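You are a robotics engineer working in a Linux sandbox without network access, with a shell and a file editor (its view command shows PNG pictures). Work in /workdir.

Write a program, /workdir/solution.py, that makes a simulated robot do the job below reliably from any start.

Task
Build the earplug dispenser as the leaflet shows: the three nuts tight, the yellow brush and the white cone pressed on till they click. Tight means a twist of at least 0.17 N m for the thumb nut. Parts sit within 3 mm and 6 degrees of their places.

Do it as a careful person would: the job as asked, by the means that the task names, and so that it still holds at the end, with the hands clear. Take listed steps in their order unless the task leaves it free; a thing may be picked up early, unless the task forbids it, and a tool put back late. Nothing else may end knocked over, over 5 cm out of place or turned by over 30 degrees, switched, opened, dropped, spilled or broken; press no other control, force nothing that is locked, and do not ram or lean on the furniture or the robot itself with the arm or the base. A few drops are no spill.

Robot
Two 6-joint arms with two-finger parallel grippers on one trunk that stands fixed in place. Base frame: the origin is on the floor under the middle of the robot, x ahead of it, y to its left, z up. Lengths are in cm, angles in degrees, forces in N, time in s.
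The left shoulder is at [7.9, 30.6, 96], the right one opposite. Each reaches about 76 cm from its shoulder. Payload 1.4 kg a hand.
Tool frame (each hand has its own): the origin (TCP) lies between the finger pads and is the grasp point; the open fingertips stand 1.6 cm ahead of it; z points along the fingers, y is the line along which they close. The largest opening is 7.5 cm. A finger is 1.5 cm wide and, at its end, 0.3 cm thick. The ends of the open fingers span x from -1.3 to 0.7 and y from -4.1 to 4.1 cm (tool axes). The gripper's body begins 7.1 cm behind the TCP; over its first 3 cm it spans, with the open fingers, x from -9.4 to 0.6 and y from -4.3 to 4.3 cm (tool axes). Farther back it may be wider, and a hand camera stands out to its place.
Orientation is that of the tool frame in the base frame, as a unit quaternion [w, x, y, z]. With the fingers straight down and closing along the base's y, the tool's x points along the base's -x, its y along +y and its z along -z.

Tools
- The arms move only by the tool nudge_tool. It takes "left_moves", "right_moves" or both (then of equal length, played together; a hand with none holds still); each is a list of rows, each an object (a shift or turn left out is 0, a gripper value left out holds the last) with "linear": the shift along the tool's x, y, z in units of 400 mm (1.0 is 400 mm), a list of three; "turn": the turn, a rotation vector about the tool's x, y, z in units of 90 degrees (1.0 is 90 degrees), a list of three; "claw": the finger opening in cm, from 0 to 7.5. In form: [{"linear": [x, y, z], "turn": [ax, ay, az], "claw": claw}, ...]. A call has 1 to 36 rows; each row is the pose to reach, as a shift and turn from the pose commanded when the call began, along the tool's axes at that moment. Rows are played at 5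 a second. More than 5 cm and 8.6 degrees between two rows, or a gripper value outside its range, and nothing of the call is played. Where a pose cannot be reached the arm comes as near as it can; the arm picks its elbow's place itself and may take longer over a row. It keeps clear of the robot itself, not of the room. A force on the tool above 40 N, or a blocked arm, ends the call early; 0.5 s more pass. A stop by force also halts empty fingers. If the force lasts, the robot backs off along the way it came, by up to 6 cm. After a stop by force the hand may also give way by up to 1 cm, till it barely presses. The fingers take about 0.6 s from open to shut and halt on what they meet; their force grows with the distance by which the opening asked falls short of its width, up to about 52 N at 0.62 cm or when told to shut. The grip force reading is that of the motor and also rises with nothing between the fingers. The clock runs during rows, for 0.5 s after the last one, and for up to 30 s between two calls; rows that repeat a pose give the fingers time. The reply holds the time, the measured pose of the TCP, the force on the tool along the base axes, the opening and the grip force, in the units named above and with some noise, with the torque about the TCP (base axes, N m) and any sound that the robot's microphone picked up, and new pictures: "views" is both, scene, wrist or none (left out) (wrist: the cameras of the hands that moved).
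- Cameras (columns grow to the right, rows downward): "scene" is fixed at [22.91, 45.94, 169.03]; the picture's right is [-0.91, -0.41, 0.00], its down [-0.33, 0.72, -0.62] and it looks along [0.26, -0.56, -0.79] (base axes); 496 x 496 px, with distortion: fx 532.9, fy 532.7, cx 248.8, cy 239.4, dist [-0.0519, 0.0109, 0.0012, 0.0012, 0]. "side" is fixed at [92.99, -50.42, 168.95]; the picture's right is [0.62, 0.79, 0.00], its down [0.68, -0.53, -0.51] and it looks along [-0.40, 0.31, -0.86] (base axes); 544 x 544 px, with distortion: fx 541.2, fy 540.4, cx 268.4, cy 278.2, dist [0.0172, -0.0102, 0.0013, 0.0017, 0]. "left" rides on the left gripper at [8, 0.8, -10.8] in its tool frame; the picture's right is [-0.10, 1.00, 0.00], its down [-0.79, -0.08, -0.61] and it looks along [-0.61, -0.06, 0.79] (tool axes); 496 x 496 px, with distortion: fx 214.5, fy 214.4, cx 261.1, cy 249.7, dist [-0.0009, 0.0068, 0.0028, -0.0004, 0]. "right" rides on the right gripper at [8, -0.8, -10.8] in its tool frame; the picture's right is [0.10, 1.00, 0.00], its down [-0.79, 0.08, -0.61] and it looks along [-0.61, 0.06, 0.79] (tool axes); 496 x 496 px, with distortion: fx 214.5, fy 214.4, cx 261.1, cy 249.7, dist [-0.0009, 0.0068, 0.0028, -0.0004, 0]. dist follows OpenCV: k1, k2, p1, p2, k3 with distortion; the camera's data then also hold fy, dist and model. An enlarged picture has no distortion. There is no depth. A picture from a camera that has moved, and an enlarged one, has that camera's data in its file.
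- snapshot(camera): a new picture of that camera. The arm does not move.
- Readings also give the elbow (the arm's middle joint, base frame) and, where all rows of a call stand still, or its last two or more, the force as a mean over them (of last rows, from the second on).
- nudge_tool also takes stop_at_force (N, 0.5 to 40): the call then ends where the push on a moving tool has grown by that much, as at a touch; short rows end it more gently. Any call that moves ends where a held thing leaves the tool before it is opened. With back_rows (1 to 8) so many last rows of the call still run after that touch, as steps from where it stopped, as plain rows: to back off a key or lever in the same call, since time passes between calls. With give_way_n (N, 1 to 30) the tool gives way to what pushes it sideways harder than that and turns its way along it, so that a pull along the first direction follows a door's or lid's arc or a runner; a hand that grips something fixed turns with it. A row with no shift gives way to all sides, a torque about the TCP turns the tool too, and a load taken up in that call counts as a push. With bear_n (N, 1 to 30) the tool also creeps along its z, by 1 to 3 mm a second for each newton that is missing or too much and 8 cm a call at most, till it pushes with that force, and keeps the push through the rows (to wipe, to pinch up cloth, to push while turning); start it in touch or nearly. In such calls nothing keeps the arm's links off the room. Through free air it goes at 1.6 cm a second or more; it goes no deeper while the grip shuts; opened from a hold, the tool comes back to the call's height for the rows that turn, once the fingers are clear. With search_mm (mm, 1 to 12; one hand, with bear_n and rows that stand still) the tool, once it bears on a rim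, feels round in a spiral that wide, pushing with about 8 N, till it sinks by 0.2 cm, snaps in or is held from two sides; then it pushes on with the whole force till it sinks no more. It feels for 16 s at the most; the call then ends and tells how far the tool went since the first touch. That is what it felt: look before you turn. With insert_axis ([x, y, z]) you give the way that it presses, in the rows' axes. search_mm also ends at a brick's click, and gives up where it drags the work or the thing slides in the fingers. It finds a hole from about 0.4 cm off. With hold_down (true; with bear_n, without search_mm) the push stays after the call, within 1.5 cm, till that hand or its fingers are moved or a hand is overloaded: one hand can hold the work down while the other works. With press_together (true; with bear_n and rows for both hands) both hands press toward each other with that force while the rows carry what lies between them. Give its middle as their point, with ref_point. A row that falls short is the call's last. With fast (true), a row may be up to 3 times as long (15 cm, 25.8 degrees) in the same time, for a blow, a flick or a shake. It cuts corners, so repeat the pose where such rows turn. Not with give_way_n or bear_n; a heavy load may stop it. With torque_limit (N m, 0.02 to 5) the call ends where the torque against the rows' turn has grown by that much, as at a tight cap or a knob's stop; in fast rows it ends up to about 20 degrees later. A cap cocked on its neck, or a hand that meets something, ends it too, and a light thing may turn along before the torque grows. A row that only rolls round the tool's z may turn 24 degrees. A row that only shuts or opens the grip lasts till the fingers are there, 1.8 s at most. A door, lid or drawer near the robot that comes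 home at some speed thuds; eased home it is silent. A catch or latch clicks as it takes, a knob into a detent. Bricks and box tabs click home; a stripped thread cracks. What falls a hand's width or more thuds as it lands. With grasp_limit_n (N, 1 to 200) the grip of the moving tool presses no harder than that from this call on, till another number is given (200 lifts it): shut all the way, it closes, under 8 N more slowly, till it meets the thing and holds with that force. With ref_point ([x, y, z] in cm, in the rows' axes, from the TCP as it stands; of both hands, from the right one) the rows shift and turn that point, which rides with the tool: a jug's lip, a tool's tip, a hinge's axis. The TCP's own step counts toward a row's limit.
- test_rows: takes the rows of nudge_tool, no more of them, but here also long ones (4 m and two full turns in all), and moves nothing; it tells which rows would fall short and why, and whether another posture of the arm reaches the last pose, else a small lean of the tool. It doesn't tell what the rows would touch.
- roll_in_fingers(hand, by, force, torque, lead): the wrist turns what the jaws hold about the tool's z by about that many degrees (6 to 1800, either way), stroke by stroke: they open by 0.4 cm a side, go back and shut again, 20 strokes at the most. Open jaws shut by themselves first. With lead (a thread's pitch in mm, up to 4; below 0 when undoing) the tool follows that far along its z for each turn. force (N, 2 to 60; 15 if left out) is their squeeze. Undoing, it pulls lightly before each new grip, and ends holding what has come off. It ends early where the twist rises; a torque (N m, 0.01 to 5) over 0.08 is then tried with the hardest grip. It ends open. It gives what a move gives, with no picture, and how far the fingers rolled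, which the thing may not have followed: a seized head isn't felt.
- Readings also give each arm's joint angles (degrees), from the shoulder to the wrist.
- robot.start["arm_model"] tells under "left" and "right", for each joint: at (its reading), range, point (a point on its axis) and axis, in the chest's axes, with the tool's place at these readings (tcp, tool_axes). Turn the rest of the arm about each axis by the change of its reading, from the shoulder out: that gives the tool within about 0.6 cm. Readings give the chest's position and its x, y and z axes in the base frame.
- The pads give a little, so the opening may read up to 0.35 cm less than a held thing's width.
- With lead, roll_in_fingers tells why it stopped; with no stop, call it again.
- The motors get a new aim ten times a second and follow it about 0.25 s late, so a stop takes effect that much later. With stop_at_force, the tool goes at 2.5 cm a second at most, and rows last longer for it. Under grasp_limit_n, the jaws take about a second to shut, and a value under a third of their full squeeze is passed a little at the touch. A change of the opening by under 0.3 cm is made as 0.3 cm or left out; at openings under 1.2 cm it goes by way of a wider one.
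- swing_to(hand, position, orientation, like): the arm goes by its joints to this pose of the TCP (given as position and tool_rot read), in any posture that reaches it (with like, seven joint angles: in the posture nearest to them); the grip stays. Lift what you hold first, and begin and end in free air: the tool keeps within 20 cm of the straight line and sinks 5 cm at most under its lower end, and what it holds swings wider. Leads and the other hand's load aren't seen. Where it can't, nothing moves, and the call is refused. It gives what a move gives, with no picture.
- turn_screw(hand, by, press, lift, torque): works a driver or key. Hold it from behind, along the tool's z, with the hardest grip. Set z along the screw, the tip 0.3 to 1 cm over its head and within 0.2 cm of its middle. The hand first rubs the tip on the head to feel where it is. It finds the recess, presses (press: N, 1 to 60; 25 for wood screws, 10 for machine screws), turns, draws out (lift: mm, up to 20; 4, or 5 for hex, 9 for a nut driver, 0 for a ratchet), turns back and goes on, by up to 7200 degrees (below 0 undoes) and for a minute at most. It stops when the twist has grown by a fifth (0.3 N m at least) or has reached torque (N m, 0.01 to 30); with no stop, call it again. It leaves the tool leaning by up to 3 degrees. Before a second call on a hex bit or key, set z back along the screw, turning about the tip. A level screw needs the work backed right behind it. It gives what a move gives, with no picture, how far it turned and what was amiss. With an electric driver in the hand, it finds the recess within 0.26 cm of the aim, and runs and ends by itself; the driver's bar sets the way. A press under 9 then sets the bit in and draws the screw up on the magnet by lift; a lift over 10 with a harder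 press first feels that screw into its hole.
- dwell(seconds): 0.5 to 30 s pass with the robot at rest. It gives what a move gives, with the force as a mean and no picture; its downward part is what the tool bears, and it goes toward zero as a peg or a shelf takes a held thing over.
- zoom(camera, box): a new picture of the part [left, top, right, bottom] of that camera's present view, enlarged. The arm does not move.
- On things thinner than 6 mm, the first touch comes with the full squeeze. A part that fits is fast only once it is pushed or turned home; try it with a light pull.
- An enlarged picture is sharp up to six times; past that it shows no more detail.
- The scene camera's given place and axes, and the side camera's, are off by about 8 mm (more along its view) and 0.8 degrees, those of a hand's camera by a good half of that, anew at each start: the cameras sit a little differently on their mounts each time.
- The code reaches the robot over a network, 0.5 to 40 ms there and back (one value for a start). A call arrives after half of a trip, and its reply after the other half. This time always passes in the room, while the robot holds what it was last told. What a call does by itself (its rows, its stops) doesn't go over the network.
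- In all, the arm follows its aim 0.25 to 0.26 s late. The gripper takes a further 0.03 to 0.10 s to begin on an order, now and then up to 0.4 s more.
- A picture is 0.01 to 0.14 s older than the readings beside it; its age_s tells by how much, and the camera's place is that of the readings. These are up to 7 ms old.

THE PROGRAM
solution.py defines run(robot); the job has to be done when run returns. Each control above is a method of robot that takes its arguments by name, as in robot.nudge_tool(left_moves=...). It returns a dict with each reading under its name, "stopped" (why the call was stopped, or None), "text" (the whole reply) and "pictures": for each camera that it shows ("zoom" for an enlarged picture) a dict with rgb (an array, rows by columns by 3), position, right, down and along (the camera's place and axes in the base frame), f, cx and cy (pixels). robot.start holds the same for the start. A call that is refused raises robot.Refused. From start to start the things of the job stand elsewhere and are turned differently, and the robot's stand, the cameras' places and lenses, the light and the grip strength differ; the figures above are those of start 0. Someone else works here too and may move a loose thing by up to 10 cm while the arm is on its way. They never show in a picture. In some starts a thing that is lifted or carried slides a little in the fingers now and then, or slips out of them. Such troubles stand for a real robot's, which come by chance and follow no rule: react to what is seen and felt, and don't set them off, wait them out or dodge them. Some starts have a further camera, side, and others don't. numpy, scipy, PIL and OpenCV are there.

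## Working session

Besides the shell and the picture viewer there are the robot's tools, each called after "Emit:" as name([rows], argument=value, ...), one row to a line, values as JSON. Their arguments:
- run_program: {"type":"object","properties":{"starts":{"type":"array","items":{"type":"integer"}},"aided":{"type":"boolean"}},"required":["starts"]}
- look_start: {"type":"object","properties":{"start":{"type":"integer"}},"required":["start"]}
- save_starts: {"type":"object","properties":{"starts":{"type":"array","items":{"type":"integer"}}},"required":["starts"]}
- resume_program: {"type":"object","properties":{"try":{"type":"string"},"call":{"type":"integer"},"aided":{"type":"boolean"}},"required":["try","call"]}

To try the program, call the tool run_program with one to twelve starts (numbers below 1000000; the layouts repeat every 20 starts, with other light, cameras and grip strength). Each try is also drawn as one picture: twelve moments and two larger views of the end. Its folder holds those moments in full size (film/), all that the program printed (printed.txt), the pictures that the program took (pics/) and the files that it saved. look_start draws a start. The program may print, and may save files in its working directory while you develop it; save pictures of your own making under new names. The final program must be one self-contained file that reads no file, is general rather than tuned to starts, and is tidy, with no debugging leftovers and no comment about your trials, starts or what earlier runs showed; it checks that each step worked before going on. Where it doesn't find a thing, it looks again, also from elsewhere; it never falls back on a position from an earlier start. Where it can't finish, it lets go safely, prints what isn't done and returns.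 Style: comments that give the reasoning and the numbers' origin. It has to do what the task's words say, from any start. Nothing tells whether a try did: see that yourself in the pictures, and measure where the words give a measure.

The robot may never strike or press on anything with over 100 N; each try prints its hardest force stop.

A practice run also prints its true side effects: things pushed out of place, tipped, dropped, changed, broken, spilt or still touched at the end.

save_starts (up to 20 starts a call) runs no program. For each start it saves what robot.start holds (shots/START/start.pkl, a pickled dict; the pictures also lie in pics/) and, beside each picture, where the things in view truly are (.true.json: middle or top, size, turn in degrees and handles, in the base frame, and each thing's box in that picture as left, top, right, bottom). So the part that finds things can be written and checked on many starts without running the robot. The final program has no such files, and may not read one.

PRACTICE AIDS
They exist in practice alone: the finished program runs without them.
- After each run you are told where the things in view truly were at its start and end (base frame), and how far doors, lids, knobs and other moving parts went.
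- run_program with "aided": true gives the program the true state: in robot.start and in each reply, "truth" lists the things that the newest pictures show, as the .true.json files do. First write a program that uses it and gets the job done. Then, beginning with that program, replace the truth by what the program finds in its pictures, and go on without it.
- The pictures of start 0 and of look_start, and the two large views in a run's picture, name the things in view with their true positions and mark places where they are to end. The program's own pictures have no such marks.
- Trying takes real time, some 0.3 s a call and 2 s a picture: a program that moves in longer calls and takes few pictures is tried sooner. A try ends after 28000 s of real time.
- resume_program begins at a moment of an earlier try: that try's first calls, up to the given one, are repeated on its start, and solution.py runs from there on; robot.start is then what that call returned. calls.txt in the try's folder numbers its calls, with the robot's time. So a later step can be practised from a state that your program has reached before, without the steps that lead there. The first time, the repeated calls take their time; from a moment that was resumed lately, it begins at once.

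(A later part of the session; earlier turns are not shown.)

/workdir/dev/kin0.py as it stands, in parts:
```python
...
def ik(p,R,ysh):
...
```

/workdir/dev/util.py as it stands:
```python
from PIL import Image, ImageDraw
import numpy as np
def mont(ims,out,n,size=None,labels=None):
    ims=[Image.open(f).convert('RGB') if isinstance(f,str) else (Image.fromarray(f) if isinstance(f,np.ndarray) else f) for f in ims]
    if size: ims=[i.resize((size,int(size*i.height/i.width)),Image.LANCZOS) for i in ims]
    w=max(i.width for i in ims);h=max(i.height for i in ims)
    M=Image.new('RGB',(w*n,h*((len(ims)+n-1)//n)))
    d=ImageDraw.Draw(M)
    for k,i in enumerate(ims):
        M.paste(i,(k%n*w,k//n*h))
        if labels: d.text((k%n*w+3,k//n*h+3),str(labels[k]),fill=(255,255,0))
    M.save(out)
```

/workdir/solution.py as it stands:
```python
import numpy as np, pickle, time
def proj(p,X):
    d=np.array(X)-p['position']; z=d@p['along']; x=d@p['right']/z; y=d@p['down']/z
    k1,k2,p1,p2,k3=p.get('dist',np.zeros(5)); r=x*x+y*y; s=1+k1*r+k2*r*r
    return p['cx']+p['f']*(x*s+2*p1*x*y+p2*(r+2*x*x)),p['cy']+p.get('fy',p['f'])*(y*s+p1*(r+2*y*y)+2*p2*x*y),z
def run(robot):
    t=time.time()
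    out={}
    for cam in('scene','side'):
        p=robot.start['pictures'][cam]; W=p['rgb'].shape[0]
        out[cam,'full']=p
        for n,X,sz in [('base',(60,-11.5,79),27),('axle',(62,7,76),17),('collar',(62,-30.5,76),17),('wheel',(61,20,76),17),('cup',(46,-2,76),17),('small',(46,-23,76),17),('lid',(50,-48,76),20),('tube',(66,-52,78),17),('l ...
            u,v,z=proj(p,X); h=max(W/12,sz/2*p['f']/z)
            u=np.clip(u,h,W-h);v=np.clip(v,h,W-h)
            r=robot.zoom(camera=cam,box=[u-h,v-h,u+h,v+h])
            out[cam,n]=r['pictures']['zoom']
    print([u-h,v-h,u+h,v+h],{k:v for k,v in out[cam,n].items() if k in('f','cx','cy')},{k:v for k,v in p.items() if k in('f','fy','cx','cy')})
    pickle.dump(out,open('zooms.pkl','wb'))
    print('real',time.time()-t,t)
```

Emit:
run_program(starts=[0,20,40,60], aided=true)

```text
start 0: the program ran to its end; ended at 1 s after 18 calls; force stops 0; side effects: none; picture: runs/004_start0/film.png
truly, at the start (base frame, cm): catch cup middle [46.5, 3.0, 76.4], turned -90.0 degrees; long sleeve middle [39.1, 12.1, 74.8], turned 90.0 degrees; long sleeve middle [41.6, 15.3, 77.3], turned -70.0 degrees; long sleeve middle [75.1, 17.4, 76.2], turned 20.0 degrees; axle plate middle [62.6, 7.0, 77.1], turned -90.0 degrees; glide ring middle [54.0, 20.5, 76.2], turned -90.0 degrees; dosing wheel middle [65.0, 20.0, 77.5], turned -90.0 degrees; short sleeve middle [40.7, -34.5, 75.5], turned -83.0 degrees; short sleeve middle [44.1, -27.0, 76.6], turned 16.0 degrees; short sleeve middle [50.5, -35.5, 76.6], turned -90.0 degrees; collar plate middle [62.6, -30.5, 76.0], turned -90.0 degrees; hopper tube middle [66.0, -52.2, 78.7], turned -2.0 degrees; hopper lid middle [55.0, -44.5, 76.6], turned -90.0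 degrees; sign card middle [45.0, -6.5, 77.2], turned -90.0 degrees; thumb nut middle [40.5, -15.0, 75.0], turned 94.0 degrees; thumb nut middle [48.0, -18.2, 75.9], turned -78.0 degrees
truly, at the end (base frame, cm): catch cup middle [46.5, 3.0, 76.4], turned -90.0 degrees; long sleeve middle [39.1, 12.1, 74.8], turned 90.0 degrees; long sleeve middle [41.6, 15.3, 77.3], turned -70.0 degrees; long sleeve middle [75.1, 17.4, 76.2], turned 20.0 degrees; axle plate middle [62.6, 7.0, 77.1], turned -90.0 degrees; glide ring middle [54.0, 20.5, 76.2], turned -90.0 degrees; dosing wheel middle [65.0, 20.0, 77.5], turned -90.0 degrees; short sleeve middle [40.7, -34.5, 75.5], turned -83.0 degrees; short sleeve middle [44.1, -27.0, 76.6], turned 16.0 degrees; short sleeve middle [50.5, -35.5, 76.6], turned -90.0 degrees; collar plate middle [62.6, -30.5, 76.0], turned -90.0 degrees; hopper tube middle [66.0, -52.2, 78.7], turned -2.0 degrees; hopper lid middle [55.0, -44.5, 76.6], turned -90.0 degrees; sign card middle [45.0, -6.5, 77.2], turned -90.0 degrees; thumb nut middle [40.5, -15.0, 75.0], turned 94.0 degrees; thumb nut middle [48.0, -18.2, 75.9], turned -78.0 degrees
[np.float64(321.7296694181786), np.float64(136.77011255192699), np.float64(412.39633608484525), np.float64(227.43677921859367)] {'f': 3247.6, 'cx': -318.7, 'cy': 849.0} {'f': 541.2, 'cx': 268.4, 'cy': 278.2, 'fy': 540.4}
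real 15.669759035110474 1798102516.476254

start 20: the program ran to its end; ended at 1 s after 18 calls; force stops 0; side effects: none; picture: runs/004_start20/film.png
truly, at the start (base frame, cm): catch cup middle [46.5, 3.0, 76.4], turned -90.0 degrees; long sleeve middle [39.1, 12.1, 74.8], turned 90.0 degrees; long sleeve middle [41.6, 15.3, 77.3], turned -70.0 degrees; long sleeve middle [75.1, 17.4, 76.2], turned 20.0 degrees; axle plate middle [62.6, 7.0, 77.1], turned -90.0 degrees; glide ring middle [54.0, 20.5, 76.2], turned -90.0 degrees; dosing wheel middle [65.0, 20.0, 77.5], turned -90.0 degrees; short sleeve middle [40.7, -34.5, 75.5], turned -83.0 degrees; short sleeve middle [44.1, -27.0, 76.6], turned 16.0 degrees; short sleeve middle [50.5, -35.5, 76.6], turned -90.0 degrees; collar plate middle [62.6, -30.5, 76.0], turned -90.0 degrees; hopper tube middle [66.0, -52.2, 78.7], turned -2.0 degrees; hopper lid middle [55.0, -44.5, 76.6], turned -90.0 degrees; sign card middle [45.0, -6.5, 77.2], turned -90.0 degrees; thumb nut middle [40.5, -15.0, 75.0], turned 94.0 degrees; thumb nut middle [48.0, -18.2, 75.9], turned -78.0 degrees
truly, at the end (base frame, cm): catch cup middle [46.5, 3.0, 76.4], turned -90.0 degrees; long sleeve middle [39.1, 12.1, 74.8], turned 90.0 degrees; long sleeve middle [41.6, 15.3, 77.3], turned -70.0 degrees; long sleeve middle [75.1, 17.4, 76.2], turned 20.0 degrees; axle plate middle [62.6, 7.0, 77.1], turned -90.0 degrees; glide ring middle [54.0, 20.5, 76.2], turned -90.0 degrees; dosing wheel middle [65.0, 20.0, 77.5], turned -90.0 degrees; short sleeve middle [40.7, -34.5, 75.5], turned -83.0 degrees; short sleeve middle [44.1, -27.0, 76.6], turned 16.0 degrees; short sleeve middle [50.5, -35.5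, 76.6], turned -90.0 degrees; collar plate middle [62.6, -30.5, 76.0], turned -90.0 degrees; hopper tube middle [66.0, -52.2, 78.7], turned -2.0 degrees; hopper lid middle [55.0, -44.5, 76.6], turned -90.0 degrees; sign card middle [45.0, -6.5, 77.2], turned -90.0 degrees; thumb nut middle [40.5, -15.0, 75.0], turned 94.0 degrees; thumb nut middle [48.0, -18.2, 75.9], turned -78.0 degrees
[np.float64(133.95578939973723), np.float64(142.11976313423), np.float64(224.6224560664039), np.float64(232.78642980089668)] {'f': 3304.5, 'cx': 805.9, 'cy': 816.6} {'f': 551.6, 'cx': 268.4, 'cy': 278.2, 'fy': 550.8}
real 16.096065282821655 1798102515.07102

start 40: the program ran to its end; ended at 0 s after 18 calls; force stops 0; side effects: none; picture: runs/004_start40/film.png
truly, at the start (base frame, cm): catch cup middle [46.5, 3.0, 76.4], turned -90.0 degrees; long sleeve middle [39.1, 12.1, 74.8], turned 90.0 degrees; long sleeve middle [41.6, 15.3, 77.3], turned -70.0 degrees; long sleeve middle [75.1, 17.4, 76.2], turned 20.0 degrees; axle plate middle [62.6, 7.0, 77.1], turned -90.0 degrees; glide ring middle [54.0, 20.5, 76.2], turned -90.0 degrees; dosing wheel middle [65.0, 20.0, 77.5], turned -90.0 degrees; short sleeve middle [40.7, -34.5, 75.5], turned -83.0 degrees; short sleeve middle [44.1, -27.0, 76.6], turned 16.0 degrees; short sleeve middle [50.5, -35.5, 76.6], turned -90.0 degrees; collar plate middle [62.6, -30.5, 76.0], turned -90.0 degrees; hopper tube middle [66.0, -52.2, 78.7], turned -2.0 degrees; hopper lid middle [55.0, -44.5, 76.6], turned -90.0 degrees; sign card middle [45.0, -6.5, 77.2], turned -90.0 degrees; thumb nut middle [40.5, -15.0, 75.0], turned 94.0 degrees; thumb nut middle [48.0, -18.2, 75.9], turned -78.0 degrees
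truly, at the end (base frame, cm): catch cup middle [46.5, 3.0, 76.4], turned -90.0 degrees; long sleeve middle [39.1, 12.1, 74.8], turned 90.0 degrees; long sleeve middle [41.6, 15.3, 77.3], turned -70.0 degrees; long sleeve middle [75.1, 17.4, 76.2], turned 20.0 degrees; axle plate middle [62.6, 7.0, 77.1], turned -90.0 degrees; glide ring middle [54.0, 20.5, 76.2], turned -90.0 degrees; dosing wheel middle [65.0, 20.0, 77.5], turned -90.0 degrees; short sleeve middle [40.7, -34.5, 75.5], turned -83.0 degrees; short sleeve middle [44.1, -27.0, 76.6], turned 16.0 degrees; short sleeve middle [50.5, -35.5, 76.6], turned -90.0 degrees; collar plate middle [62.6, -30.5, 76.0], turned -90.0 degrees; hopper tube middle [66.0, -52.2, 78.7], turned -2.0 degrees; hopper lid middle [55.0, -44.5, 76.6], turned -90.0 degrees; sign card middle [45.0, -6.5, 77.2], turned -90.0 degrees; thumb nut middle [40.5, -15.0, 75.0], turned 94.0 degrees; thumb nut middle [48.0, -18.2, 75.9], turned -78.0 degrees
[np.float64(106.86873073006248), np.float64(191.9281072207112), np.float64(197.53539739672917), np.float64(282.59477388737787)] {'f': 2917.4, 'cx': 967.6, 'cy': 517.5} {'f': 487.5, 'cx': 268.4, 'cy': 278.2, 'fy': 486.8}
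real 15.58371090888977 1798102516.6188974

start 60: the program ran to its end; ended at 1 s after 18 calls; force stops 0; side effects: none; picture: runs/004_start60/film.png
truly, at the start (base frame, cm): catch cup middle [46.5, 3.0, 76.4], turned -90.0 degrees; long sleeve middle [39.1, 12.1, 74.8], turned 90.0 degrees; long sleeve middle [41.6, 15.3, 77.3], turned -70.0 degrees; long sleeve middle [75.1, 17.4, 76.2], turned 20.0 degrees; axle plate middle [62.6, 7.0, 77.1], turned -90.0 degrees; glide ring middle [54.0, 20.5, 76.2], turned -90.0 degrees; dosing wheel middle [65.0, 20.0, 77.5], turned -90.0 degrees; short sleeve middle [40.7, -34.5, 75.5], turned -83.0 degrees; short sleeve middle [44.1, -27.0, 76.6], turned 16.0 degrees; short sleeve middle [50.5, -35.5, 76.6], turned -90.0 degrees; collar plate middle [62.6, -30.5, 76.0], turned -90.0 degrees; hopper tube middle [66.0, -52.2, 78.7], turned -2.0 degrees; hopper lid middle [55.0, -44.5, 76.6], turned -90.0 degrees; sign card middle [45.0, -6.5, 77.2], turned -90.0 degrees; thumb nut middle [40.5, -15.0, 75.0], turned 95.0 degrees; thumb nut middle [48.0, -18.2, 75.9], turned -78.0 degrees
truly, at the end (base frame, cm): catch cup middle [46.5, 3.0, 76.4], turned -90.0 degrees; long sleeve middle [39.1, 12.1, 74.8], turned 90.0 degrees; long sleeve middle [41.6, 15.3, 77.3], turned -70.0 degrees; long sleeve middle [75.1, 17.4, 76.2], turned 20.0 degrees; axle plate middle [62.6, 7.0, 77.1], turned -90.0 degrees; glide ring middle [54.0, 20.5, 76.2], turned -90.0 degrees; dosing wheel middle [65.0, 20.0, 77.5], turned -90.0 degrees; short sleeve middle [40.7, -34.5, 75.5], turned -83.0 degrees; short sleeve middle [44.1, -27.0, 76.6], turned 16.0 degrees; short sleeve middle [50.5, -35.5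, 76.6], turned -90.0 degrees; collar plate middle [62.6, -30.5, 76.0], turned -90.0 degrees; hopper tube middle [66.0, -52.2, 78.7], turned -2.0 degrees; hopper lid middle [55.0, -44.5, 76.6], turned -90.0 degrees; sign card middle [45.0, -6.5, 77.2], turned -90.0 degrees; thumb nut middle [40.5, -15.0, 75.0], turned 95.0 degrees; thumb nut middle [48.0, -18.2, 75.9], turned -78.0 degrees
[np.float64(329.6344929810594), np.float64(149.665949271725), np.float64(420.301159647726), np.float64(240.33261593839168)] {'f': 3261.5, 'cx': -365.5, 'cy': 771.3} {'f': 543.9, 'cx': 268.4, 'cy': 278.2, 'fy': 543.1}
real 14.369386196136475 1798102517.802175
```

```bash
cd /workdir
python3 - <<'EOF'
import sys; sys.path.insert(0,'/workdir/dev')
from util import *
import pickle
Z={s:pickle.load(open(f'/workdir/runs/004_start{s}/zooms.pkl','rb')) for s in(0,20,40,60)}
for s in Z: print([Z[s][c,'full']['position'] for c in('scene','side')])
g=lambda a:(255*(a/255.)**0.7).astype('uint8')
mont([g(Z[20]['side',n]['rgb']) for n in('base','axle','collar','wheel','cup','small','lid','tube','long')],'/tmp/a.png',3)
EOF
```

```text
[array([ 22.91,  45.94, 169.03]), array([ 92.99, -50.42, 168.95])]
[array([ 88.13, -80.44, 146.  ]), array([ 27.88, -81.71, 154.53])]
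[array([ 59.49,  73.73, 142.8 ]), array([  6.45, -81.56, 142.75])]
[array([ 18.75,  41.66, 170.49]), array([ 95.2 , -44.85, 170.42])]
```

View /tmp/a.png

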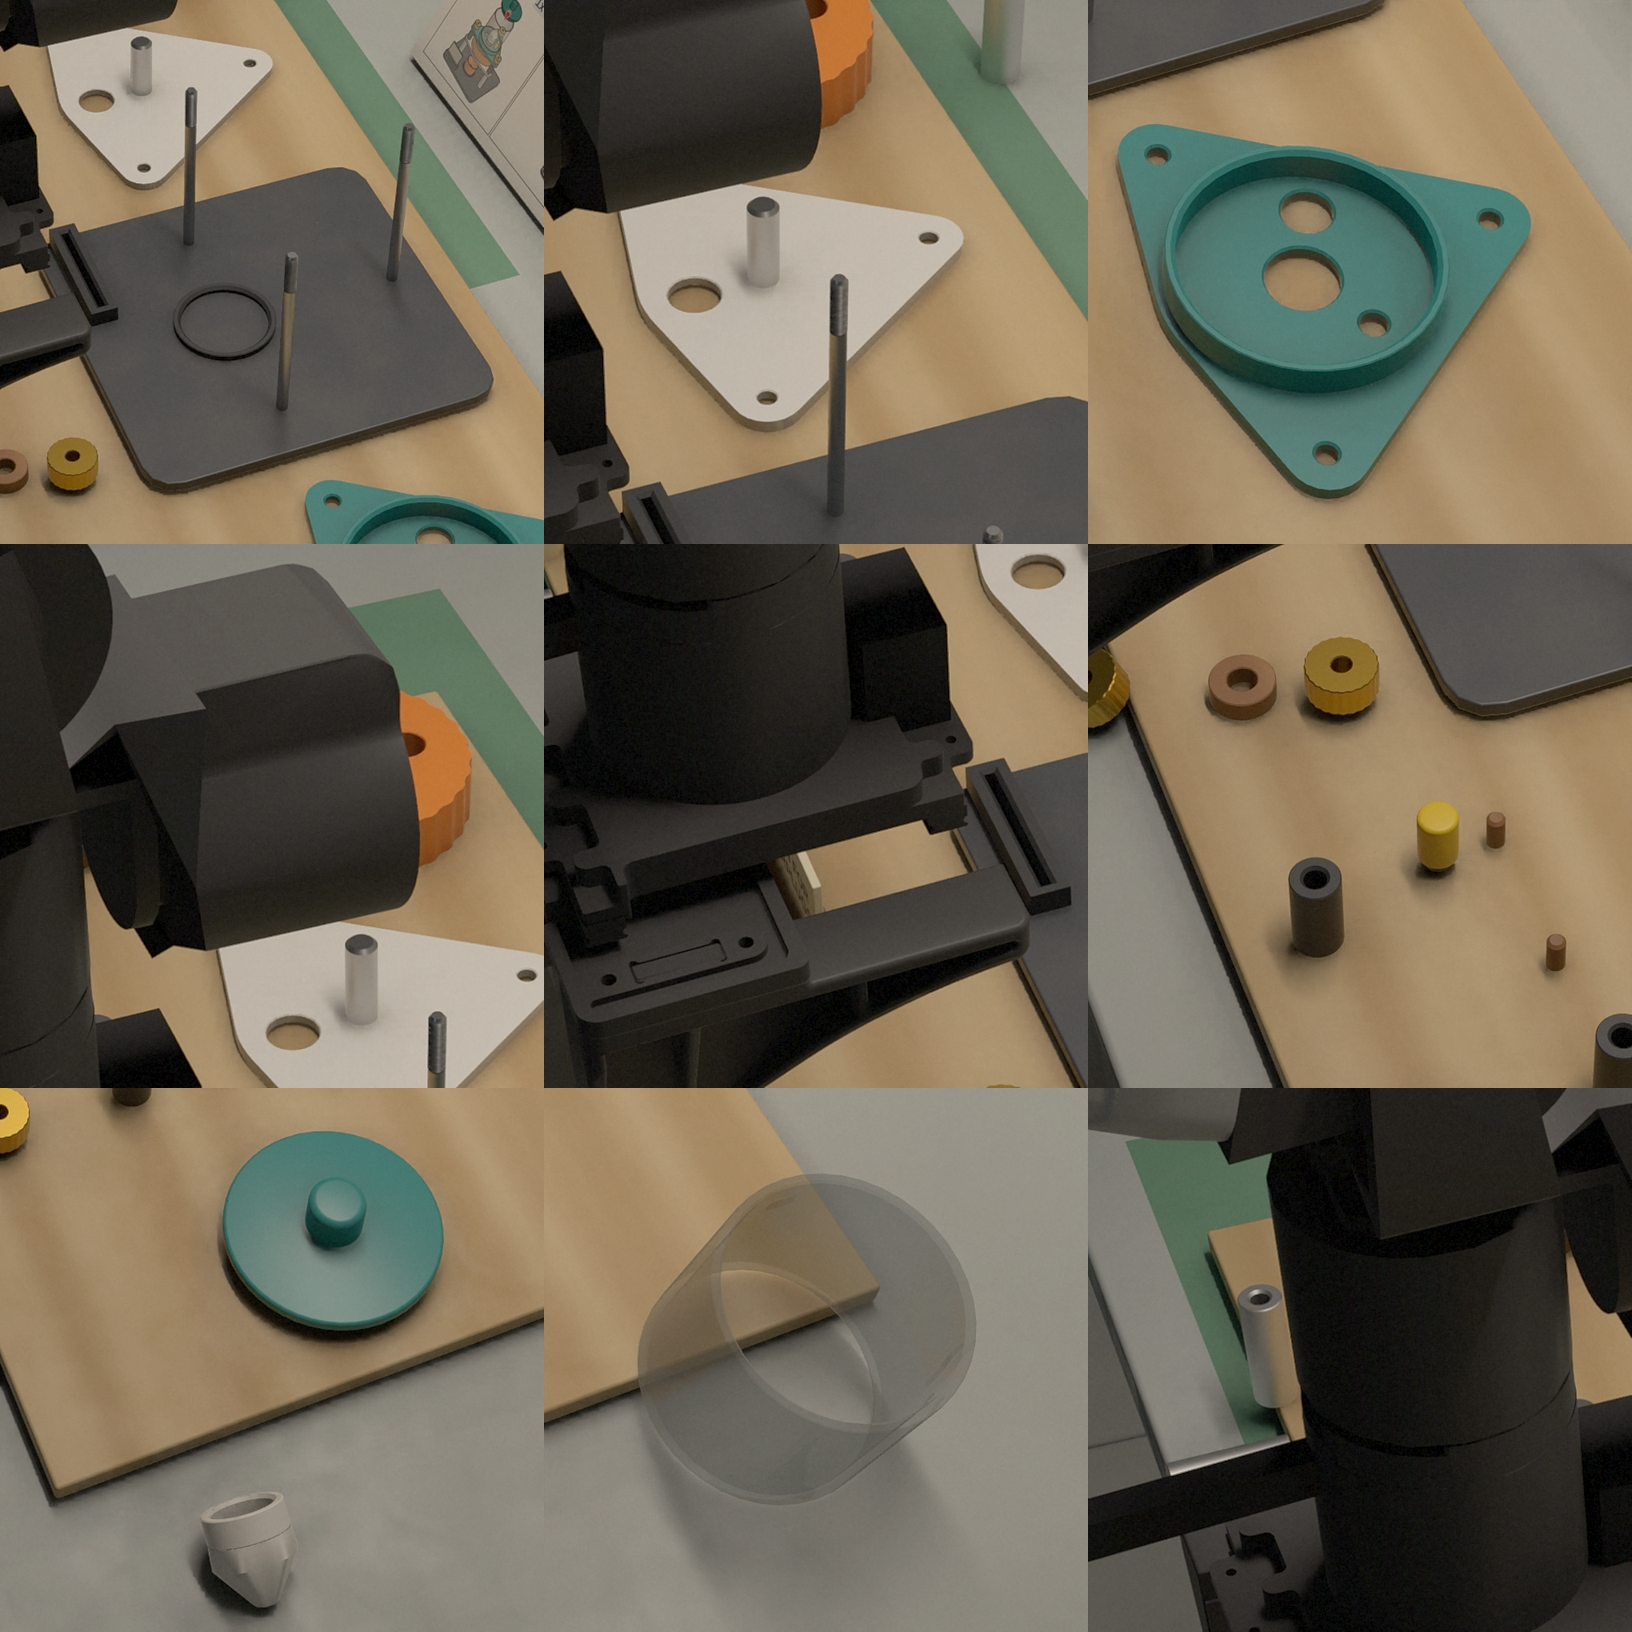

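```bash
cd /workdir; cat > dev/exp.py <<'EOF'
import numpy as np, pickle, time
from scipy.spatial.transform import Rotation as Ro
np.set_printoptions(precision=2,suppress=True,linewidth=200)
def rz(a):c,s=np.cos(a),np.sin(a);return np.array([[c,-s,0],[s,c,0],[0,0,1]])
def ry(a):c,s=np.cos(a),np.sin(a);return np.array([[c,0,s],[0,1,0],[-s,0,c]])
def tool(az,tilt,roll=0): return rz(np.radians(az))@ry(-np.radians(tilt))@np.diag([-1.,1,-1])@rz(np.radians(roll))
def proj(p,X):
    d=np.array(X)-p['position']; z=d@p['along']; x=d@p['right']/z; y=d@p['down']/z
    k1,k2,p1,p2,k3=p.get('dist',np.zeros(5)); r=x*x+y*y; s=1+k1*r+k2*r*r
    return p['cx']+p['f']*(x*s+2*p1*x*y+p2*(r+2*x*x)),p['cy']+p.get('fy',p['f'])*(y*s+p1*(r+2*y*y)+2*p2*x*y),z
LOG=[]
class Arm:
    def __init__(s,robot,side):
        s.robot,s.side=robot,side; s.read(robot.start); s.cp,s.cR=s.p.copy(),s.R.copy()
    def read(s,r):
        s.r=r; s.p=np.array(r[s.side+'_position']); w,x,y,z=r[s.side+'_tool_rot']; s.R=Ro.from_quat([x,y,z,w]).as_matrix()
    def go(s,p=None,R=None,claw=None,step=3,astep=8,hold=0,tag='',**kw):
        p=s.cp if p is None else np.array(p,float); R=s.cR if R is None else R
        d=s.cR.T@(p-s.cp); w=Ro.from_matrix(s.cR.T@R).as_rotvec(degrees=True)
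        n=int(max(1,np.ceil(np.linalg.norm(d)/step),np.ceil(np.linalg.norm(w)/astep)))
        rows=[dict(linear=list(d*k/n/40),turn=list(w*k/n/90)) for k in list(range(1,n+1))+[n]*hold]
        if claw is not None:
            for r in rows: r['claw']=claw
        r=s.robot.nudge_tool(**{s.side+'_moves':rows},**kw)
        s.cp,s.cR=p,R; s.read(r); s.show(tag); return r
    def show(s,tag=''):
        r=s.r
        LOG.append((tag,s.side,s.cp.copy(),s.cR.copy(),r))
        print(tag,'t%.1f'%r['clock'],'cmd',s.cp,'err',s.p-s.cp,Ro.from_matrix(s.R@s.cR.T).as_rotvec(degrees=True).round(1),'F',r[s.side+'_ft_force'],'w',r[s.side+'_gripper_width'],r['stopped'] or '')
def zoomat(robot,cam,X,sz,p=None):
    p=p or robot.start['pictures'][cam]; W=p['rgb'].shape[0]
    u,v,z=proj(p,X); h=min(W/2,max(W/12,sz/2*p['f']/z))
    u=np.clip(u,h,W-h);v=np.clip(v,h,W-h)
    return robot.zoom(camera=cam,box=[u-h,v-h,u+h,v+h])['pictures']['zoom']
EOF
cat dev/exp.py > solution.py; cat >> solution.py <<'EOF'
def run(robot):
    t=time.time()
    A=Arm(robot,'right'); B=Arm(robot,'left'); out={}
    for i,(p,az,ti,ro) in enumerate([((40,-25,90),8,0,0),((48,-20,88),15,20,0),((55,-18,90),15,30,0),((60,-12,90),20,45,0),((66,-12,90),17,50,0),((66,-12,90),-10,60,0),((66,-12,90),45,60,0),((58,-10,90),20,70,0),((60,-30,86),0,35,0),((60,-30,90),0,35,60),((60,-30,90),0,35,-60),((45,-2,90),35,10,0),((50,-45,90),-20,10,0),((40,-25,90),8,-25,0)]):
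        r=A.go(p,tool(az,ti,ro),hold=2,tag='R%d'%i,views='wrist',claw=[7.5,4,2,0][i%4])
        if i==0: print(r['text'])
        if i<8 or i in(9,10):
            for c in('scene','side'): out['R',i,c]=zoomat(robot,c,A.p-A.R[:,2]*6,26)
    A.go((58,-15,92),tool(15,45),hold=2)
    for ax in range(3):
        for d in [.1]*4+[.2]*3+[-.2]*8:
            A.go(A.cp+np.eye(3)[ax]*d,tag='s%d'%ax)
    r=robot.dwell(seconds=3);A.read(r);A.show('dwell')
    A.go((30,-35,98),tool(0,0))
    for i,(p,az,ti,ro) in enumerate([((42,20,90),-15,0,0),((54,15,88),-15,20,0),((60,10,88),-20,40,0),((60,-10,92),-35,65,0),((60,-10,92),-35,80,0),((72,18,88),-10,55,0)]):
        r=B.go(p,tool(az,ti,ro),hold=2,tag='L%d'%i,views='wrist',claw=[7.5,4,2,0][i%4])
    pickle.dump((LOG,out,robot.start),open('log.pkl','wb'))
    print('real',time.time()-t)
EOF
```

```text
(no output)
```

Emit:
run_program(starts=[0,20], aided=true)

```text
start 0: the program ran to its end; ended at 87 s after 88 calls; force stops 0; side effects: none; picture: runs/005_start0/film.png
truly, at the start (base frame, cm): catch cup middle [46.5, 3.0, 76.4], turned -90.0 degrees; long sleeve middle [39.1, 12.1, 74.8], turned 90.0 degrees; long sleeve middle [41.6, 15.3, 77.3], turned -70.0 degrees; long sleeve middle [75.1, 17.4, 76.2], turned 20.0 degrees; axle plate middle [62.6, 7.0, 77.1], turned -90.0 degrees; glide ring middle [54.0, 20.5, 76.2], turned -90.0 degrees; dosing wheel middle [65.0, 20.0, 77.5], turned -90.0 degrees; short sleeve middle [40.7, -34.5, 75.5], turned -83.0 degrees; short sleeve middle [44.1, -27.0, 76.6], turned 16.0 degrees; short sleeve middle [50.5, -35.5, 76.6], turned -90.0 degrees; collar plate middle [62.6, -30.5, 76.0], turned -90.0 degrees; hopper tube middle [66.0, -52.2, 78.7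], turned -2.0 degrees; hopper lid middle [55.0, -44.5, 76.6], turned -90.0 degrees; sign card middle [45.0, -6.5, 77.2], turned -90.0 degrees; thumb nut middle [40.5, -15.0, 75.0], turned 94.0 degrees; thumb nut middle [48.0, -18.2, 75.9], turned -78.0 degrees
truly, at the end (base frame, cm): catch cup middle [46.5, 3.0, 76.4], turned -90.0 degrees; long sleeve middle [39.1, 12.1, 74.8], turned 90.0 degrees; long sleeve middle [41.6, 15.3, 77.3], turned -70.0 degrees; long sleeve middle [75.1, 17.4, 76.2], turned 20.0 degrees; axle plate middle [62.6, 7.0, 77.1], turned -90.0 degrees; glide ring middle [54.0, 20.5, 76.2], turned -90.0 degrees; dosing wheel middle [65.0, 20.0, 77.5], turned -90.0 degrees; short sleeve middle [40.7, -34.5, 75.5], turned -83.0 degrees; short sleeve middle [44.1, -27.0, 76.6], turned 16.0 degrees; short sleeve middle [50.5, -35.5, 76.6], turned -90.0 degrees; collar plate middle [62.6, -30.5, 76.0], turned -90.0 degrees; hopper tube middle [66.0, -52.2, 78.7], turned -2.0 degrees; hopper lid middle [55.0, -44.5, 76.6], turned -90.0 degrees; sign card middle [45.0, -6.5, 77.2], turned -90.0 degrees; thumb nut middle [40.5, -15.0, 75.0], turned 94.0 degrees; thumb nut middle [48.0, -18.2, 75.9], turned -78.0 degrees
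.2 cmd [ 57.4 -15.4  92. ] err [ 3.22 -7.81  1.49] [-1.2 -8.3 -8. ] F [4.9, 1.1, 0.1] w 3.99 
s1 t56.9 cmd [ 57.4 -15.6  92. ] err [ 3.16 -7.84  1.49] [-1.2 -8.3 -8.1] F [4.7, 0.4, 0.2] w 3.99 
s2 t57.6 cmd [ 57.4 -15.6  92.1] err [ 3.18 -7.9   1.48] [-1.2 -8.5 -8.2] F [5.1, 1.4, 0.3] w 3.99 
s2 t58.4 cmd [ 57.4 -15.6  92.2] err [ 3.2  -7.87  1.44] [-1.2 -8.5 -8.2] F [4.4, 0.0, 1.0] w 3.99 
s2 t59.1 cmd [ 57.4 -15.6  92.3] err [ 3.18 -7.88  1.42] [-1.2 -8.6 -8.2] F [5.1, 1.7, 0.1] w 3.99 
s2 t59.8 cmd [ 57.4 -15.6  92.4] err [ 3.17 -7.88  1.36] [-1.2 -8.6 -8.2] F [4.2, 0.3, -1.1] w 3.99 
s2 t60.5 cmd [ 57.4 -15.6  92.6] err [ 3.19 -7.9   1.29] [-1.1 -8.8 -8.2] F [3.9, 0.8, -0.8] w 3.99 
s2 t61.3 cmd [ 57.4 -15.6  92.8] err [ 3.16 -7.9   1.22] [-1.2 -8.8 -8.2] F [3.5, 0.6, -0.5] w 3.99 
s2 t62.0 cmd [ 57.4 -15.6  93. ] err [ 3.19 -7.94  1.3 ] [-1.1 -9.2 -8.2] F [2.5, 0.3, -1.0] w 3.99 
s2 t62.7 cmd [ 57.4 -15.6  92.8] err [ 3.19 -7.9   1.57] [-1.1 -9.2 -8.3] F [2.8, 0.8, -1.1] w 3.99 
s2 t63.5 cmd [ 57.4 -15.6  92.6] err [ 3.19 -7.9   1.76] [-1.1 -9.2 -8.3] F [3.0, 0.7, 0.7] w 3.99 
s2 t64.2 cmd [ 57.4 -15.6  92.4] err [ 3.19 -7.91  1.95] [-1.1 -9.2 -8.3] F [3.5, 0.6, 0.3] w 3.99 
s2 t64.9 cmd [ 57.4 -15.6  92.2] err [ 3.19 -7.92  2.14] [-1.1 -9.2 -8.3] F [3.8, 1.2, 1.8] w 3.99 
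s2 t65.6 cmd [ 57.4 -15.6  92. ] err [ 3.18 -7.93  2.32] [-1.1 -9.2 -8.3] F [2.7, 1.1, 1.3] w 3.99 
s2 t66.4 cmd [ 57.4 -15.6  91.8] err [ 3.14 -7.97  2.39] [-1.1 -9.2 -8.3] F [3.0, 0.9, 0.3] w 3.99 
s2 t67.1 cmd [ 57.4 -15.6  91.6] err [ 3.24 -7.96  2.67] [-1.  -9.6 -8.3] F [3.1, 1.3, 0.7] w 3.99 
s2 t67.8 cmd [ 57.4 -15.6  91.4] err [ 3.29 -7.99  2.9 ] [-0.9 -9.7 -8.2] F [3.7, 1.1, 0.2] w 3.99 
dwell t71.4 cmd [ 57.4 -15.6  91.4] err [ 3.27 -8.02  2.86] [-1.  -9.7 -8.3] F [3.3, 0.7, 0.3] w 3.99 
 t74.3 cmd [ 30. -35.  98.] err [ 1.32 -4.29 -1.93] [ -1.8 -12.1  -8.6] F [2.8, -0.4, 1.6] w 3.99 
L0 t76.8 cmd [42. 20. 90.] err [-0.33  0.43  0.22] [ 0.4  0.3 -0.7] F [-4.5, 1.9, -0.7] w 7.49 
L1 t78.8 cmd [54. 15. 88.] err [-0.79  0.45  0.64] [ 0.1  1.3 -0.3] F [-6.0, 3.8, -1.5] w 3.99 
L2 t80.3 cmd [60. 10. 88.] err [-0.06  0.4   0.79] [-0.5  0.5  0.9] F [1.1, 0.3, 1.5] w 2.01 
L3 t82.6 cmd [ 60. -10.  92.] err [-0.8   0.23  0.35] [-0.   1.4 -0.2] F [-5.2, 3.7, -0.6] w 0.0 
L4 t84.0 cmd [ 60. -10.  92.] err [-0.02 -0.26  0.23] [-0.3  1.1 -0.5] F [2.7, -1.3, -0.2] w 7.49 
L5 t87.1 cmd [72. 18. 88.] err [0.09 0.27 1.33] [-0.1 -1.6  0.8] F [-8.4, 1.4, -0.9] w 3.99 
real 90.89875197410583

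start 20: the program ran to its end; ended at 87 s after 88 calls; force stops 0; side effects: none; picture: runs/005_start20/film.png
truly, at the start (base frame, cm): catch cup middle [46.5, 3.0, 76.4], turned -90.0 degrees; long sleeve middle [39.1, 12.1, 74.8], turned 90.0 degrees; long sleeve middle [41.6, 15.3, 77.3], turned -70.0 degrees; long sleeve middle [75.1, 17.4, 76.2], turned 20.0 degrees; axle plate middle [62.6, 7.0, 77.1], turned -90.0 degrees; glide ring middle [54.0, 20.5, 76.2], turned -90.0 degrees; dosing wheel middle [65.0, 20.0, 77.5], turned -90.0 degrees; short sleeve middle [40.7, -34.5, 75.5], turned -83.0 degrees; short sleeve middle [44.1, -27.0, 76.6], turned 16.0 degrees; short sleeve middle [50.5, -35.5, 76.6], turned -90.0 degrees; collar plate middle [62.6, -30.5, 76.0], turned -90.0 degrees; hopper tube middle [66.0, -52.2, 78.7], turned -2.0 degrees; hopper lid middle [55.0, -44.5, 76.6], turned -90.0 degrees; sign card middle [45.0, -6.5, 77.2], turned -90.0 degrees; thumb nut middle [40.5, -15.0, 75.0], turned 94.0 degrees; thumb nut middle [48.0, -18.2, 75.9], turned -78.0 degrees
truly, at the end (base frame, cm): catch cup middle [46.5, 3.0, 76.4], turned -90.0 degrees; long sleeve middle [39.1, 12.1, 74.8], turned 90.0 degrees; long sleeve middle [41.6, 15.3, 77.3], turned -70.0 degrees; long sleeve middle [75.1, 17.4, 76.2], turned 20.0 degrees; axle plate middle [62.6, 7.0, 77.1], turned -90.0 degrees; glide ring middle [54.0, 20.5, 76.2], turned -90.0 degrees; dosing wheel middle [65.0, 20.0, 77.5], turned -90.0 degrees; short sleeve middle [40.7, -34.5, 75.5], turned -83.0 degrees; short sleeve middle [44.1, -27.0, 76.6], turned 16.0 degrees; short sleeve middle [50.5, -35.5, 76.6], turned -90.0 degrees; collar plate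 middle [62.6, -30.5, 76.0], turned -90.0 degrees; hopper tube middle [66.0, -52.2, 78.7], turned -2.0 degrees; hopper lid middle [55.0, -44.5, 76.6], turned -90.0 degrees; sign card middle [45.0, -6.5, 77.2], turned -90.0 degrees; thumb nut middle [40.5, -15.0, 75.0], turned 94.0 degrees; thumb nut middle [48.0, -18.2, 75.9], turned -78.0 degrees
.3] w 4.0 
s1 t55.9 cmd [ 57.4 -15.4  92. ] err [ 3.18 -7.76  1.47] [-1.1 -8.3 -7.8] F [5.2, 0.7, -0.4] w 4.0 
s1 t56.6 cmd [ 57.4 -15.6  92. ] err [ 3.12 -7.73  1.48] [-1.2 -8.3 -8. ] F [5.6, 1.4, -0.3] w 4.0 
s2 t57.4 cmd [ 57.4 -15.6  92.1] err [ 3.12 -7.77  1.39] [-1.2 -8.3 -8. ] F [3.9, 1.6, 0.5] w 4.0 
s2 t58.1 cmd [ 57.4 -15.6  92.2] err [ 3.12 -7.77  1.29] [-1.2 -8.3 -8. ] F [4.4, 2.0, 1.0] w 4.0 
s2 t58.8 cmd [ 57.4 -15.6  92.3] err [ 3.1  -7.79  1.47] [-1.1 -8.5 -7.9] F [4.9, 1.5, -0.4] w 4.0 
s2 t59.6 cmd [ 57.4 -15.6  92.4] err [ 3.1  -7.8   1.37] [-1.1 -8.5 -8.1] F [4.2, 1.6, -0.3] w 4.0 
s2 t60.3 cmd [ 57.4 -15.6  92.6] err [ 3.11 -7.84  1.33] [-1.1 -8.8 -8.1] F [4.4, 0.2, -0.2] w 4.0 
s2 t61.0 cmd [ 57.4 -15.6  92.8] err [ 3.08 -7.81  1.23] [-1.1 -8.8 -8.1] F [4.2, 0.8, -1.3] w 4.0 
s2 t61.8 cmd [ 57.4 -15.6  93. ] err [ 3.09 -7.83  1.17] [-1.1 -9.  -8.1] F [3.1, 1.8, -0.9] w 4.0 
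s2 t62.5 cmd [ 57.4 -15.6  92.8] err [ 3.1  -7.84  1.37] [-1.1 -9.  -8.1] F [3.8, 2.4, -1.0] w 4.0 
s2 t63.2 cmd [ 57.4 -15.6  92.6] err [ 3.09 -7.85  1.57] [-1.1 -9.  -8.1] F [3.0, 1.1, -0.6] w 4.0 
s2 t64.0 cmd [ 57.4 -15.6  92.4] err [ 3.09 -7.85  1.76] [-1.1 -9.  -8.1] F [2.7, 2.3, -1.0] w 4.0 
s2 t64.7 cmd [ 57.4 -15.6  92.2] err [ 3.1  -7.87  1.95] [-1.1 -9.  -8.1] F [3.1, 1.0, 0.5] w 4.0 
s2 t65.4 cmd [ 57.4 -15.6  92. ] err [ 3.09 -7.88  2.14] [-1.1 -9.  -8.1] F [3.6, 1.9, 0.2] w 4.0 
s2 t66.1 cmd [ 57.4 -15.6  91.8] err [ 3.17 -7.87  2.35] [-1.  -9.2 -8.1] F [3.6, 0.5, 1.4] w 4.0 
s2 t66.9 cmd [ 57.4 -15.6  91.6] err [ 3.22 -7.9   2.56] [-1.  -9.5 -8.2] F [2.8, 1.4, 1.4] w 4.0 
s2 t67.6 cmd [ 57.4 -15.6  91.4] err [ 3.24 -7.9   2.72] [-1.  -9.6 -8.1] F [2.8, 0.1, 0.9] w 4.0 
dwell t71.1 cmd [ 57.4 -15.6  91.4] err [ 3.25 -7.91  2.71] [-1.  -9.6 -8.2] F [2.9, 0.8, 1.3] w 4.0 
 t74.1 cmd [ 30. -35.  98.] err [ 1.35 -4.36 -2.16] [ -2.2 -12.2  -8.9] F [2.4, -1.0, 0.7] w 4.0 
L0 t76.6 cmd [42. 20. 90.] err [-0.53  0.36  0.49] [ 0.4  0.3 -0.5] F [-4.3, 1.4, -0.3] w 7.5 
L1 t78.5 cmd [54. 15. 88.] err [-0.83  0.64  0.5 ] [ 0.   1.2 -0.2] F [-6.4, 2.1, -0.3] w 4.0 
L2 t80.1 cmd [60. 10. 88.] err [0.09 0.26 1.14] [-0.8 -0.2  1. ] F [1.6, -0.8, 2.4] w 2.0 
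L3 t82.4 cmd [ 60. -10.  92.] err [-0.68  0.29  0.54] [-0.2  1.6 -0.6] F [-5.1, 3.7, -0.5] w 0.0 
L4 t83.7 cmd [ 60. -10.  92.] err [-0.01 -0.11  0.01] [-0.2  1.2 -0.6] F [1.8, -1.0, 1.1] w 7.44 
L5 t86.9 cmd [72. 18. 88.] err [ 0.12 -0.04  1.42] [-0.3 -1.9  0.5] F [-8.2, 1.5, -0.7] w 4.04 
real 92.91400289535522
```

```bash
cd /workdir; head -34 runs/005_start0/printed.txt | cut -c1-250; python3 - <<'EOF'
import pickle,numpy as np,sys
sys.path.insert(0,'/workdir/dev')
from kin0 import *
np.set_printoptions(precision=1,suppress=True)
LOG,out,st=pickle.load(open('/workdir/runs/005_start0/log.pkl','rb'))
for l in LOG[:15]:
    r=l[4]; print(l[0],r['right_joint angles'],ik(l[2],l[3],-30),[x for x in r['text'].split('\n') if not x.startswith(('left_','right_','chest','clock'))])
print(list(LOG[0][4]))
EOF
```

```text
R0 t1.9 cmd [ 40. -25.  90.] err [-0.94 -0.21  0.18] [ 0.2  1.4 -1. ] F [-4.6, -0.8, 0.0] w 7.49 
clock: 1.9
left_position: [30.11, 38.73, 96.5]
left_tool_rot: [-0.017, -0.007, 1.0, 0.005]
left_ft_force: [0.3, 0.7, -0.5]
left_mean force: [-0.28, 0.15, -0.13]
left_wrist_torque: [-0.02, 0.0, 0.0]
left_gripper_width: 7.49
left_grip_force: 0.1
left_joint angles: [-16.6, 7.4, 0.0, 100.5, 73.8, 91.1, -15.8]
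left_elbow: [11.2, 31.47, 122.2]
right_position: [39.06, -25.21, 90.18]
right_tool_rot: [-0.012, -0.061, 0.998, 0.003]
right_ft_force: [-4.6, -0.8, 0.0]
right_mean force: [-3.9, -0.7, -0.55]
right_wrist_torque: [-0.01, 0.07, -0.05]
right_gripper_width: 7.49
right_grip_force: 0.1
right_joint angles: [7.9, 26.4, 0.0, 90.0, 64.9, 89.5, 0.9]
right_elbow: [19.61, -28.09, 119.61]
right joints allow a turn about the tool's z of: [120.0, -120.0]
chest position: [-0.0, 0.01, 96.0]
chest axes: [[1.0, 0.0, 0.0], [0.0, 1.0, 0.0], [0.0, 0.0, 1.0]]
R1 t3.8 cmd [ 48. -20.  88.] err [ 0.   -0.51  1.3 ] [ 0.4 -0.5 -1.3] F [0.1, -0.8, 0.2] w 3.99 
R2 t5.4 cmd [ 55. -18.  90.] err [-0.94 -0.67  0.38] [-0.1  0.8 -0.7] F [-5.1, -1.9, 0.2] w 2.01 
R3 t7.0 cmd [ 60. -12.  90.] err [-0.61 -0.81  0.49] [-0.3  1.  -1.3] F [-4.0, -1.6, 1.0] w 0.0 
R4 t8.4 cmd [ 66. -12.  90.] err [-0.69  0.19  0.66] [-0.2  0.3  0.7] F [-7.6, -2.0, -0.9] w 7.49 
R5 t10.2 cmd [ 66. -12.  90.] err [ 0.12 -0.15  0.29] [-0.2  0.6  1.1] F [3.3, -0.3, 1.9] w 3.99 
R6 t12.6 cmd [ 66. -12.  90.] err [0.   0.08 1.11] [ 0.4 -1.5 -0.9] F [-5.8, -0.5, 0.2] w 2.01 
R7 t14.4 cmd [ 58. -10.  90.] err [-0.05 -0.02 -1.75] [-1.4  2.6  1. ] F [4.0, 1.5, -1.5] w 0.0 
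R8 t16.9 cmd [ 60. -30.  86.] err [-0.08  0.18  0.81] [ 0.  -1.5 -0.1] F [-4.7, -0.5, -0.1] w 7.49 
R9 t19.4 cmd [ 60. -30.  90.] err [ 0.42  0.16 -1.2 ] [-1.3  0.2  0.7] F [5.4, 0.4, -0.3] w 3.99 
R10 t23.4 cmd [ 60. -30.  90.] err [-0.23 -0.22 -1.41] [ 1.2  2.1 -0.8] F [5.5, 0.2, 0.1] w 2.01 
R11 t26.6 cmd [45. -2. 90.] err [ 0.33 -0.36  0.73] [ 0.  -1.8  0.5] F [-6.1, -4.6, -1.5] w 0.0 
R0 [7.9, 26.4, 0.0, 90.0, 64.9, 89.5, 0.9] (np.float64(10.67536627139544), array([ 8.3, 27.4, 88.8, 63.8,  0. ,  0.3])) ["right joints allow a turn about the tool's z of: [120.0, -120.0]"]
R1 [12.6, 27.6, 0.0, 90.1, 41.7, 89.3, -1.0] (np.float64(11.194502309318608), array([13.3, 29.1, 90.7, 40.2,  0.6, -1.6])) ["right joints allow a turn about the tool's z of: [120.0, -120.0]"]
R2 [13.1, 33.8, 0.0, 80.1, 37.0, 89.4, -0.9] (np.float64(7.931075613866007), array([13.6, 35.7, 78.1, 36.1,  0.7, -1.2])) ["right joints allow a turn about the tool's z of: [120.0, -120.0]"]
R3 [17.7, 37.6, 0.0, 80.1, 18.4, 89.3, -0.7] (np.float64(8.222616273746858), array([18.2, 39.1, 79.3, 16.6,  1.3, -1.3])) ["right joints allow a turn about the tool's z of: [120.0, -120.0]"]
R4 [17.0, 48.2, 0.0, 64.7, 17.5, 89.5, -0.6] (np.float64(4.77446127104956), array([16.6, 49.9, 63.4, 16.7,  0.3, -0.2])) ["right joints allow a turn about the tool's z of: [120.0, -120.0]"]
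R5 [22.3, 48.3, 0.0, 71.1, 5.2, 116.7, 16.9] (np.float64(6.499957645422889), array([ 22.7,  48.4,  71.9,   4.1, -27.9,  17.8])) ["right joints allow a turn about the tool's z of: [100.0, -130.0]"]
R6 [10.6, 47.2, 0.0, 72.5, 3.4, 61.3, -18.2] (np.float64(6.258341354472542), array([ 10.3,  49. ,  70.8,   5.3,  29.5, -19.1])) ["right joints allow a turn about the tool's z of: [140.0, -100.0]"]
R7 [21.2, 32.6, 0.0, 112.3, -32.1, 90.4, -0.3] (np.float64(18.370323339110833), array([ 21.4,  30.6, 113.6, -34.2,  -1.3,   0.5])) ["right joints allow a turn about the tool's z of: [110.0, -120.0]"]
R8 [0.2, 40.2, 0.0, 80.7, 22.6, 90.2, 0.4] (np.float64(8.057388507320418), array([ 0. , 42.1, 78.7, 24.2,  0. ,  0. ])) ["right joints allow a turn about the tool's z of: [120.0, -120.0]"]
R9 [-4.2, 38.3, 0.0, 81.1, 25.8, 88.2, 55.3] (np.float64(8.746824998215097), array([-4.7, 36.6, 81.5, 27. ,  2.7, 56.1])) ["right joints allow a turn about the tool's z of: [60.0, -180.0]"]
R10 [4.2, 38.4, 0.0, 80.7, 28.0, 91.7, -55.3] (np.float64(8.746824998215097), array([  4.7,  36.6,  81.5,  27. ,  -2.7, -56.1])) ["right joints allow a turn about the tool's z of: [180.0, -60.0]"]
R11 [35.5, 50.9, 0.0, 47.2, 70.4, 91.0, -0.2] (np.float64(1.9111250886734155), array([35.7, 53. , 45. , 72. , -0.1,  0.6])) ["right joints allow a turn about the tool's z of: [120.0, -120.0]"]
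R12 [-18.8, 45.8, 0.0, 56.5, 66.1, 90.8, 0.5] (np.float64(3.323122505696503), array([-18.9,  47.4,  55.1,  67.5,  -0.2,   1.1])) ["right joints allow a turn about the tool's z of: [120.0, -120.0]"]
R13 [-0.7, 47.8, 0.0, 56.8, 86.4, 91.0, 0.6] (np.float64(3.077065903223044), array([ 8.3, 53.9, 53.5, 97.5,  0.1,  0.3])) ['right hand out of reach, approached as far as the arm can: row 6 (row 6: joint 4 at its end (1 is at the shoulder); short by 0.9 cm and 2.0 degrees)', "right joints allow a turn about the tool's z of: [120.0, -120.0]"]
 [7.3, 29.6, 0.0, 91.1, 6.5, 91.7, -1.2] (np.float64(10.129409800222213), array([16.3, 31.6, 86.8, 16.6, -0.9,  0.9])) ["right joints allow a turn about the tool's z of: [120.0, -110.0]"]
['stopped', 'text', 'clock', 'left_position', 'left_tool_rot', 'left_ft_force', 'left_mean force', 'left_wrist_torque', 'left_gripper_width', 'left_grip_force', 'left_joint angles', 'left_elbow', 'right_position', 'right_tool_rot', 'right_ft_force', 'right_mean force', 'right_wrist_torque', 'right_gripper_width', 'right_grip_force', 'right_joint angles', 'right_elbow', "right joints allow a turn about the tool's z of", 'chest position', 'chest axes', 'truth', 'pictures']
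```

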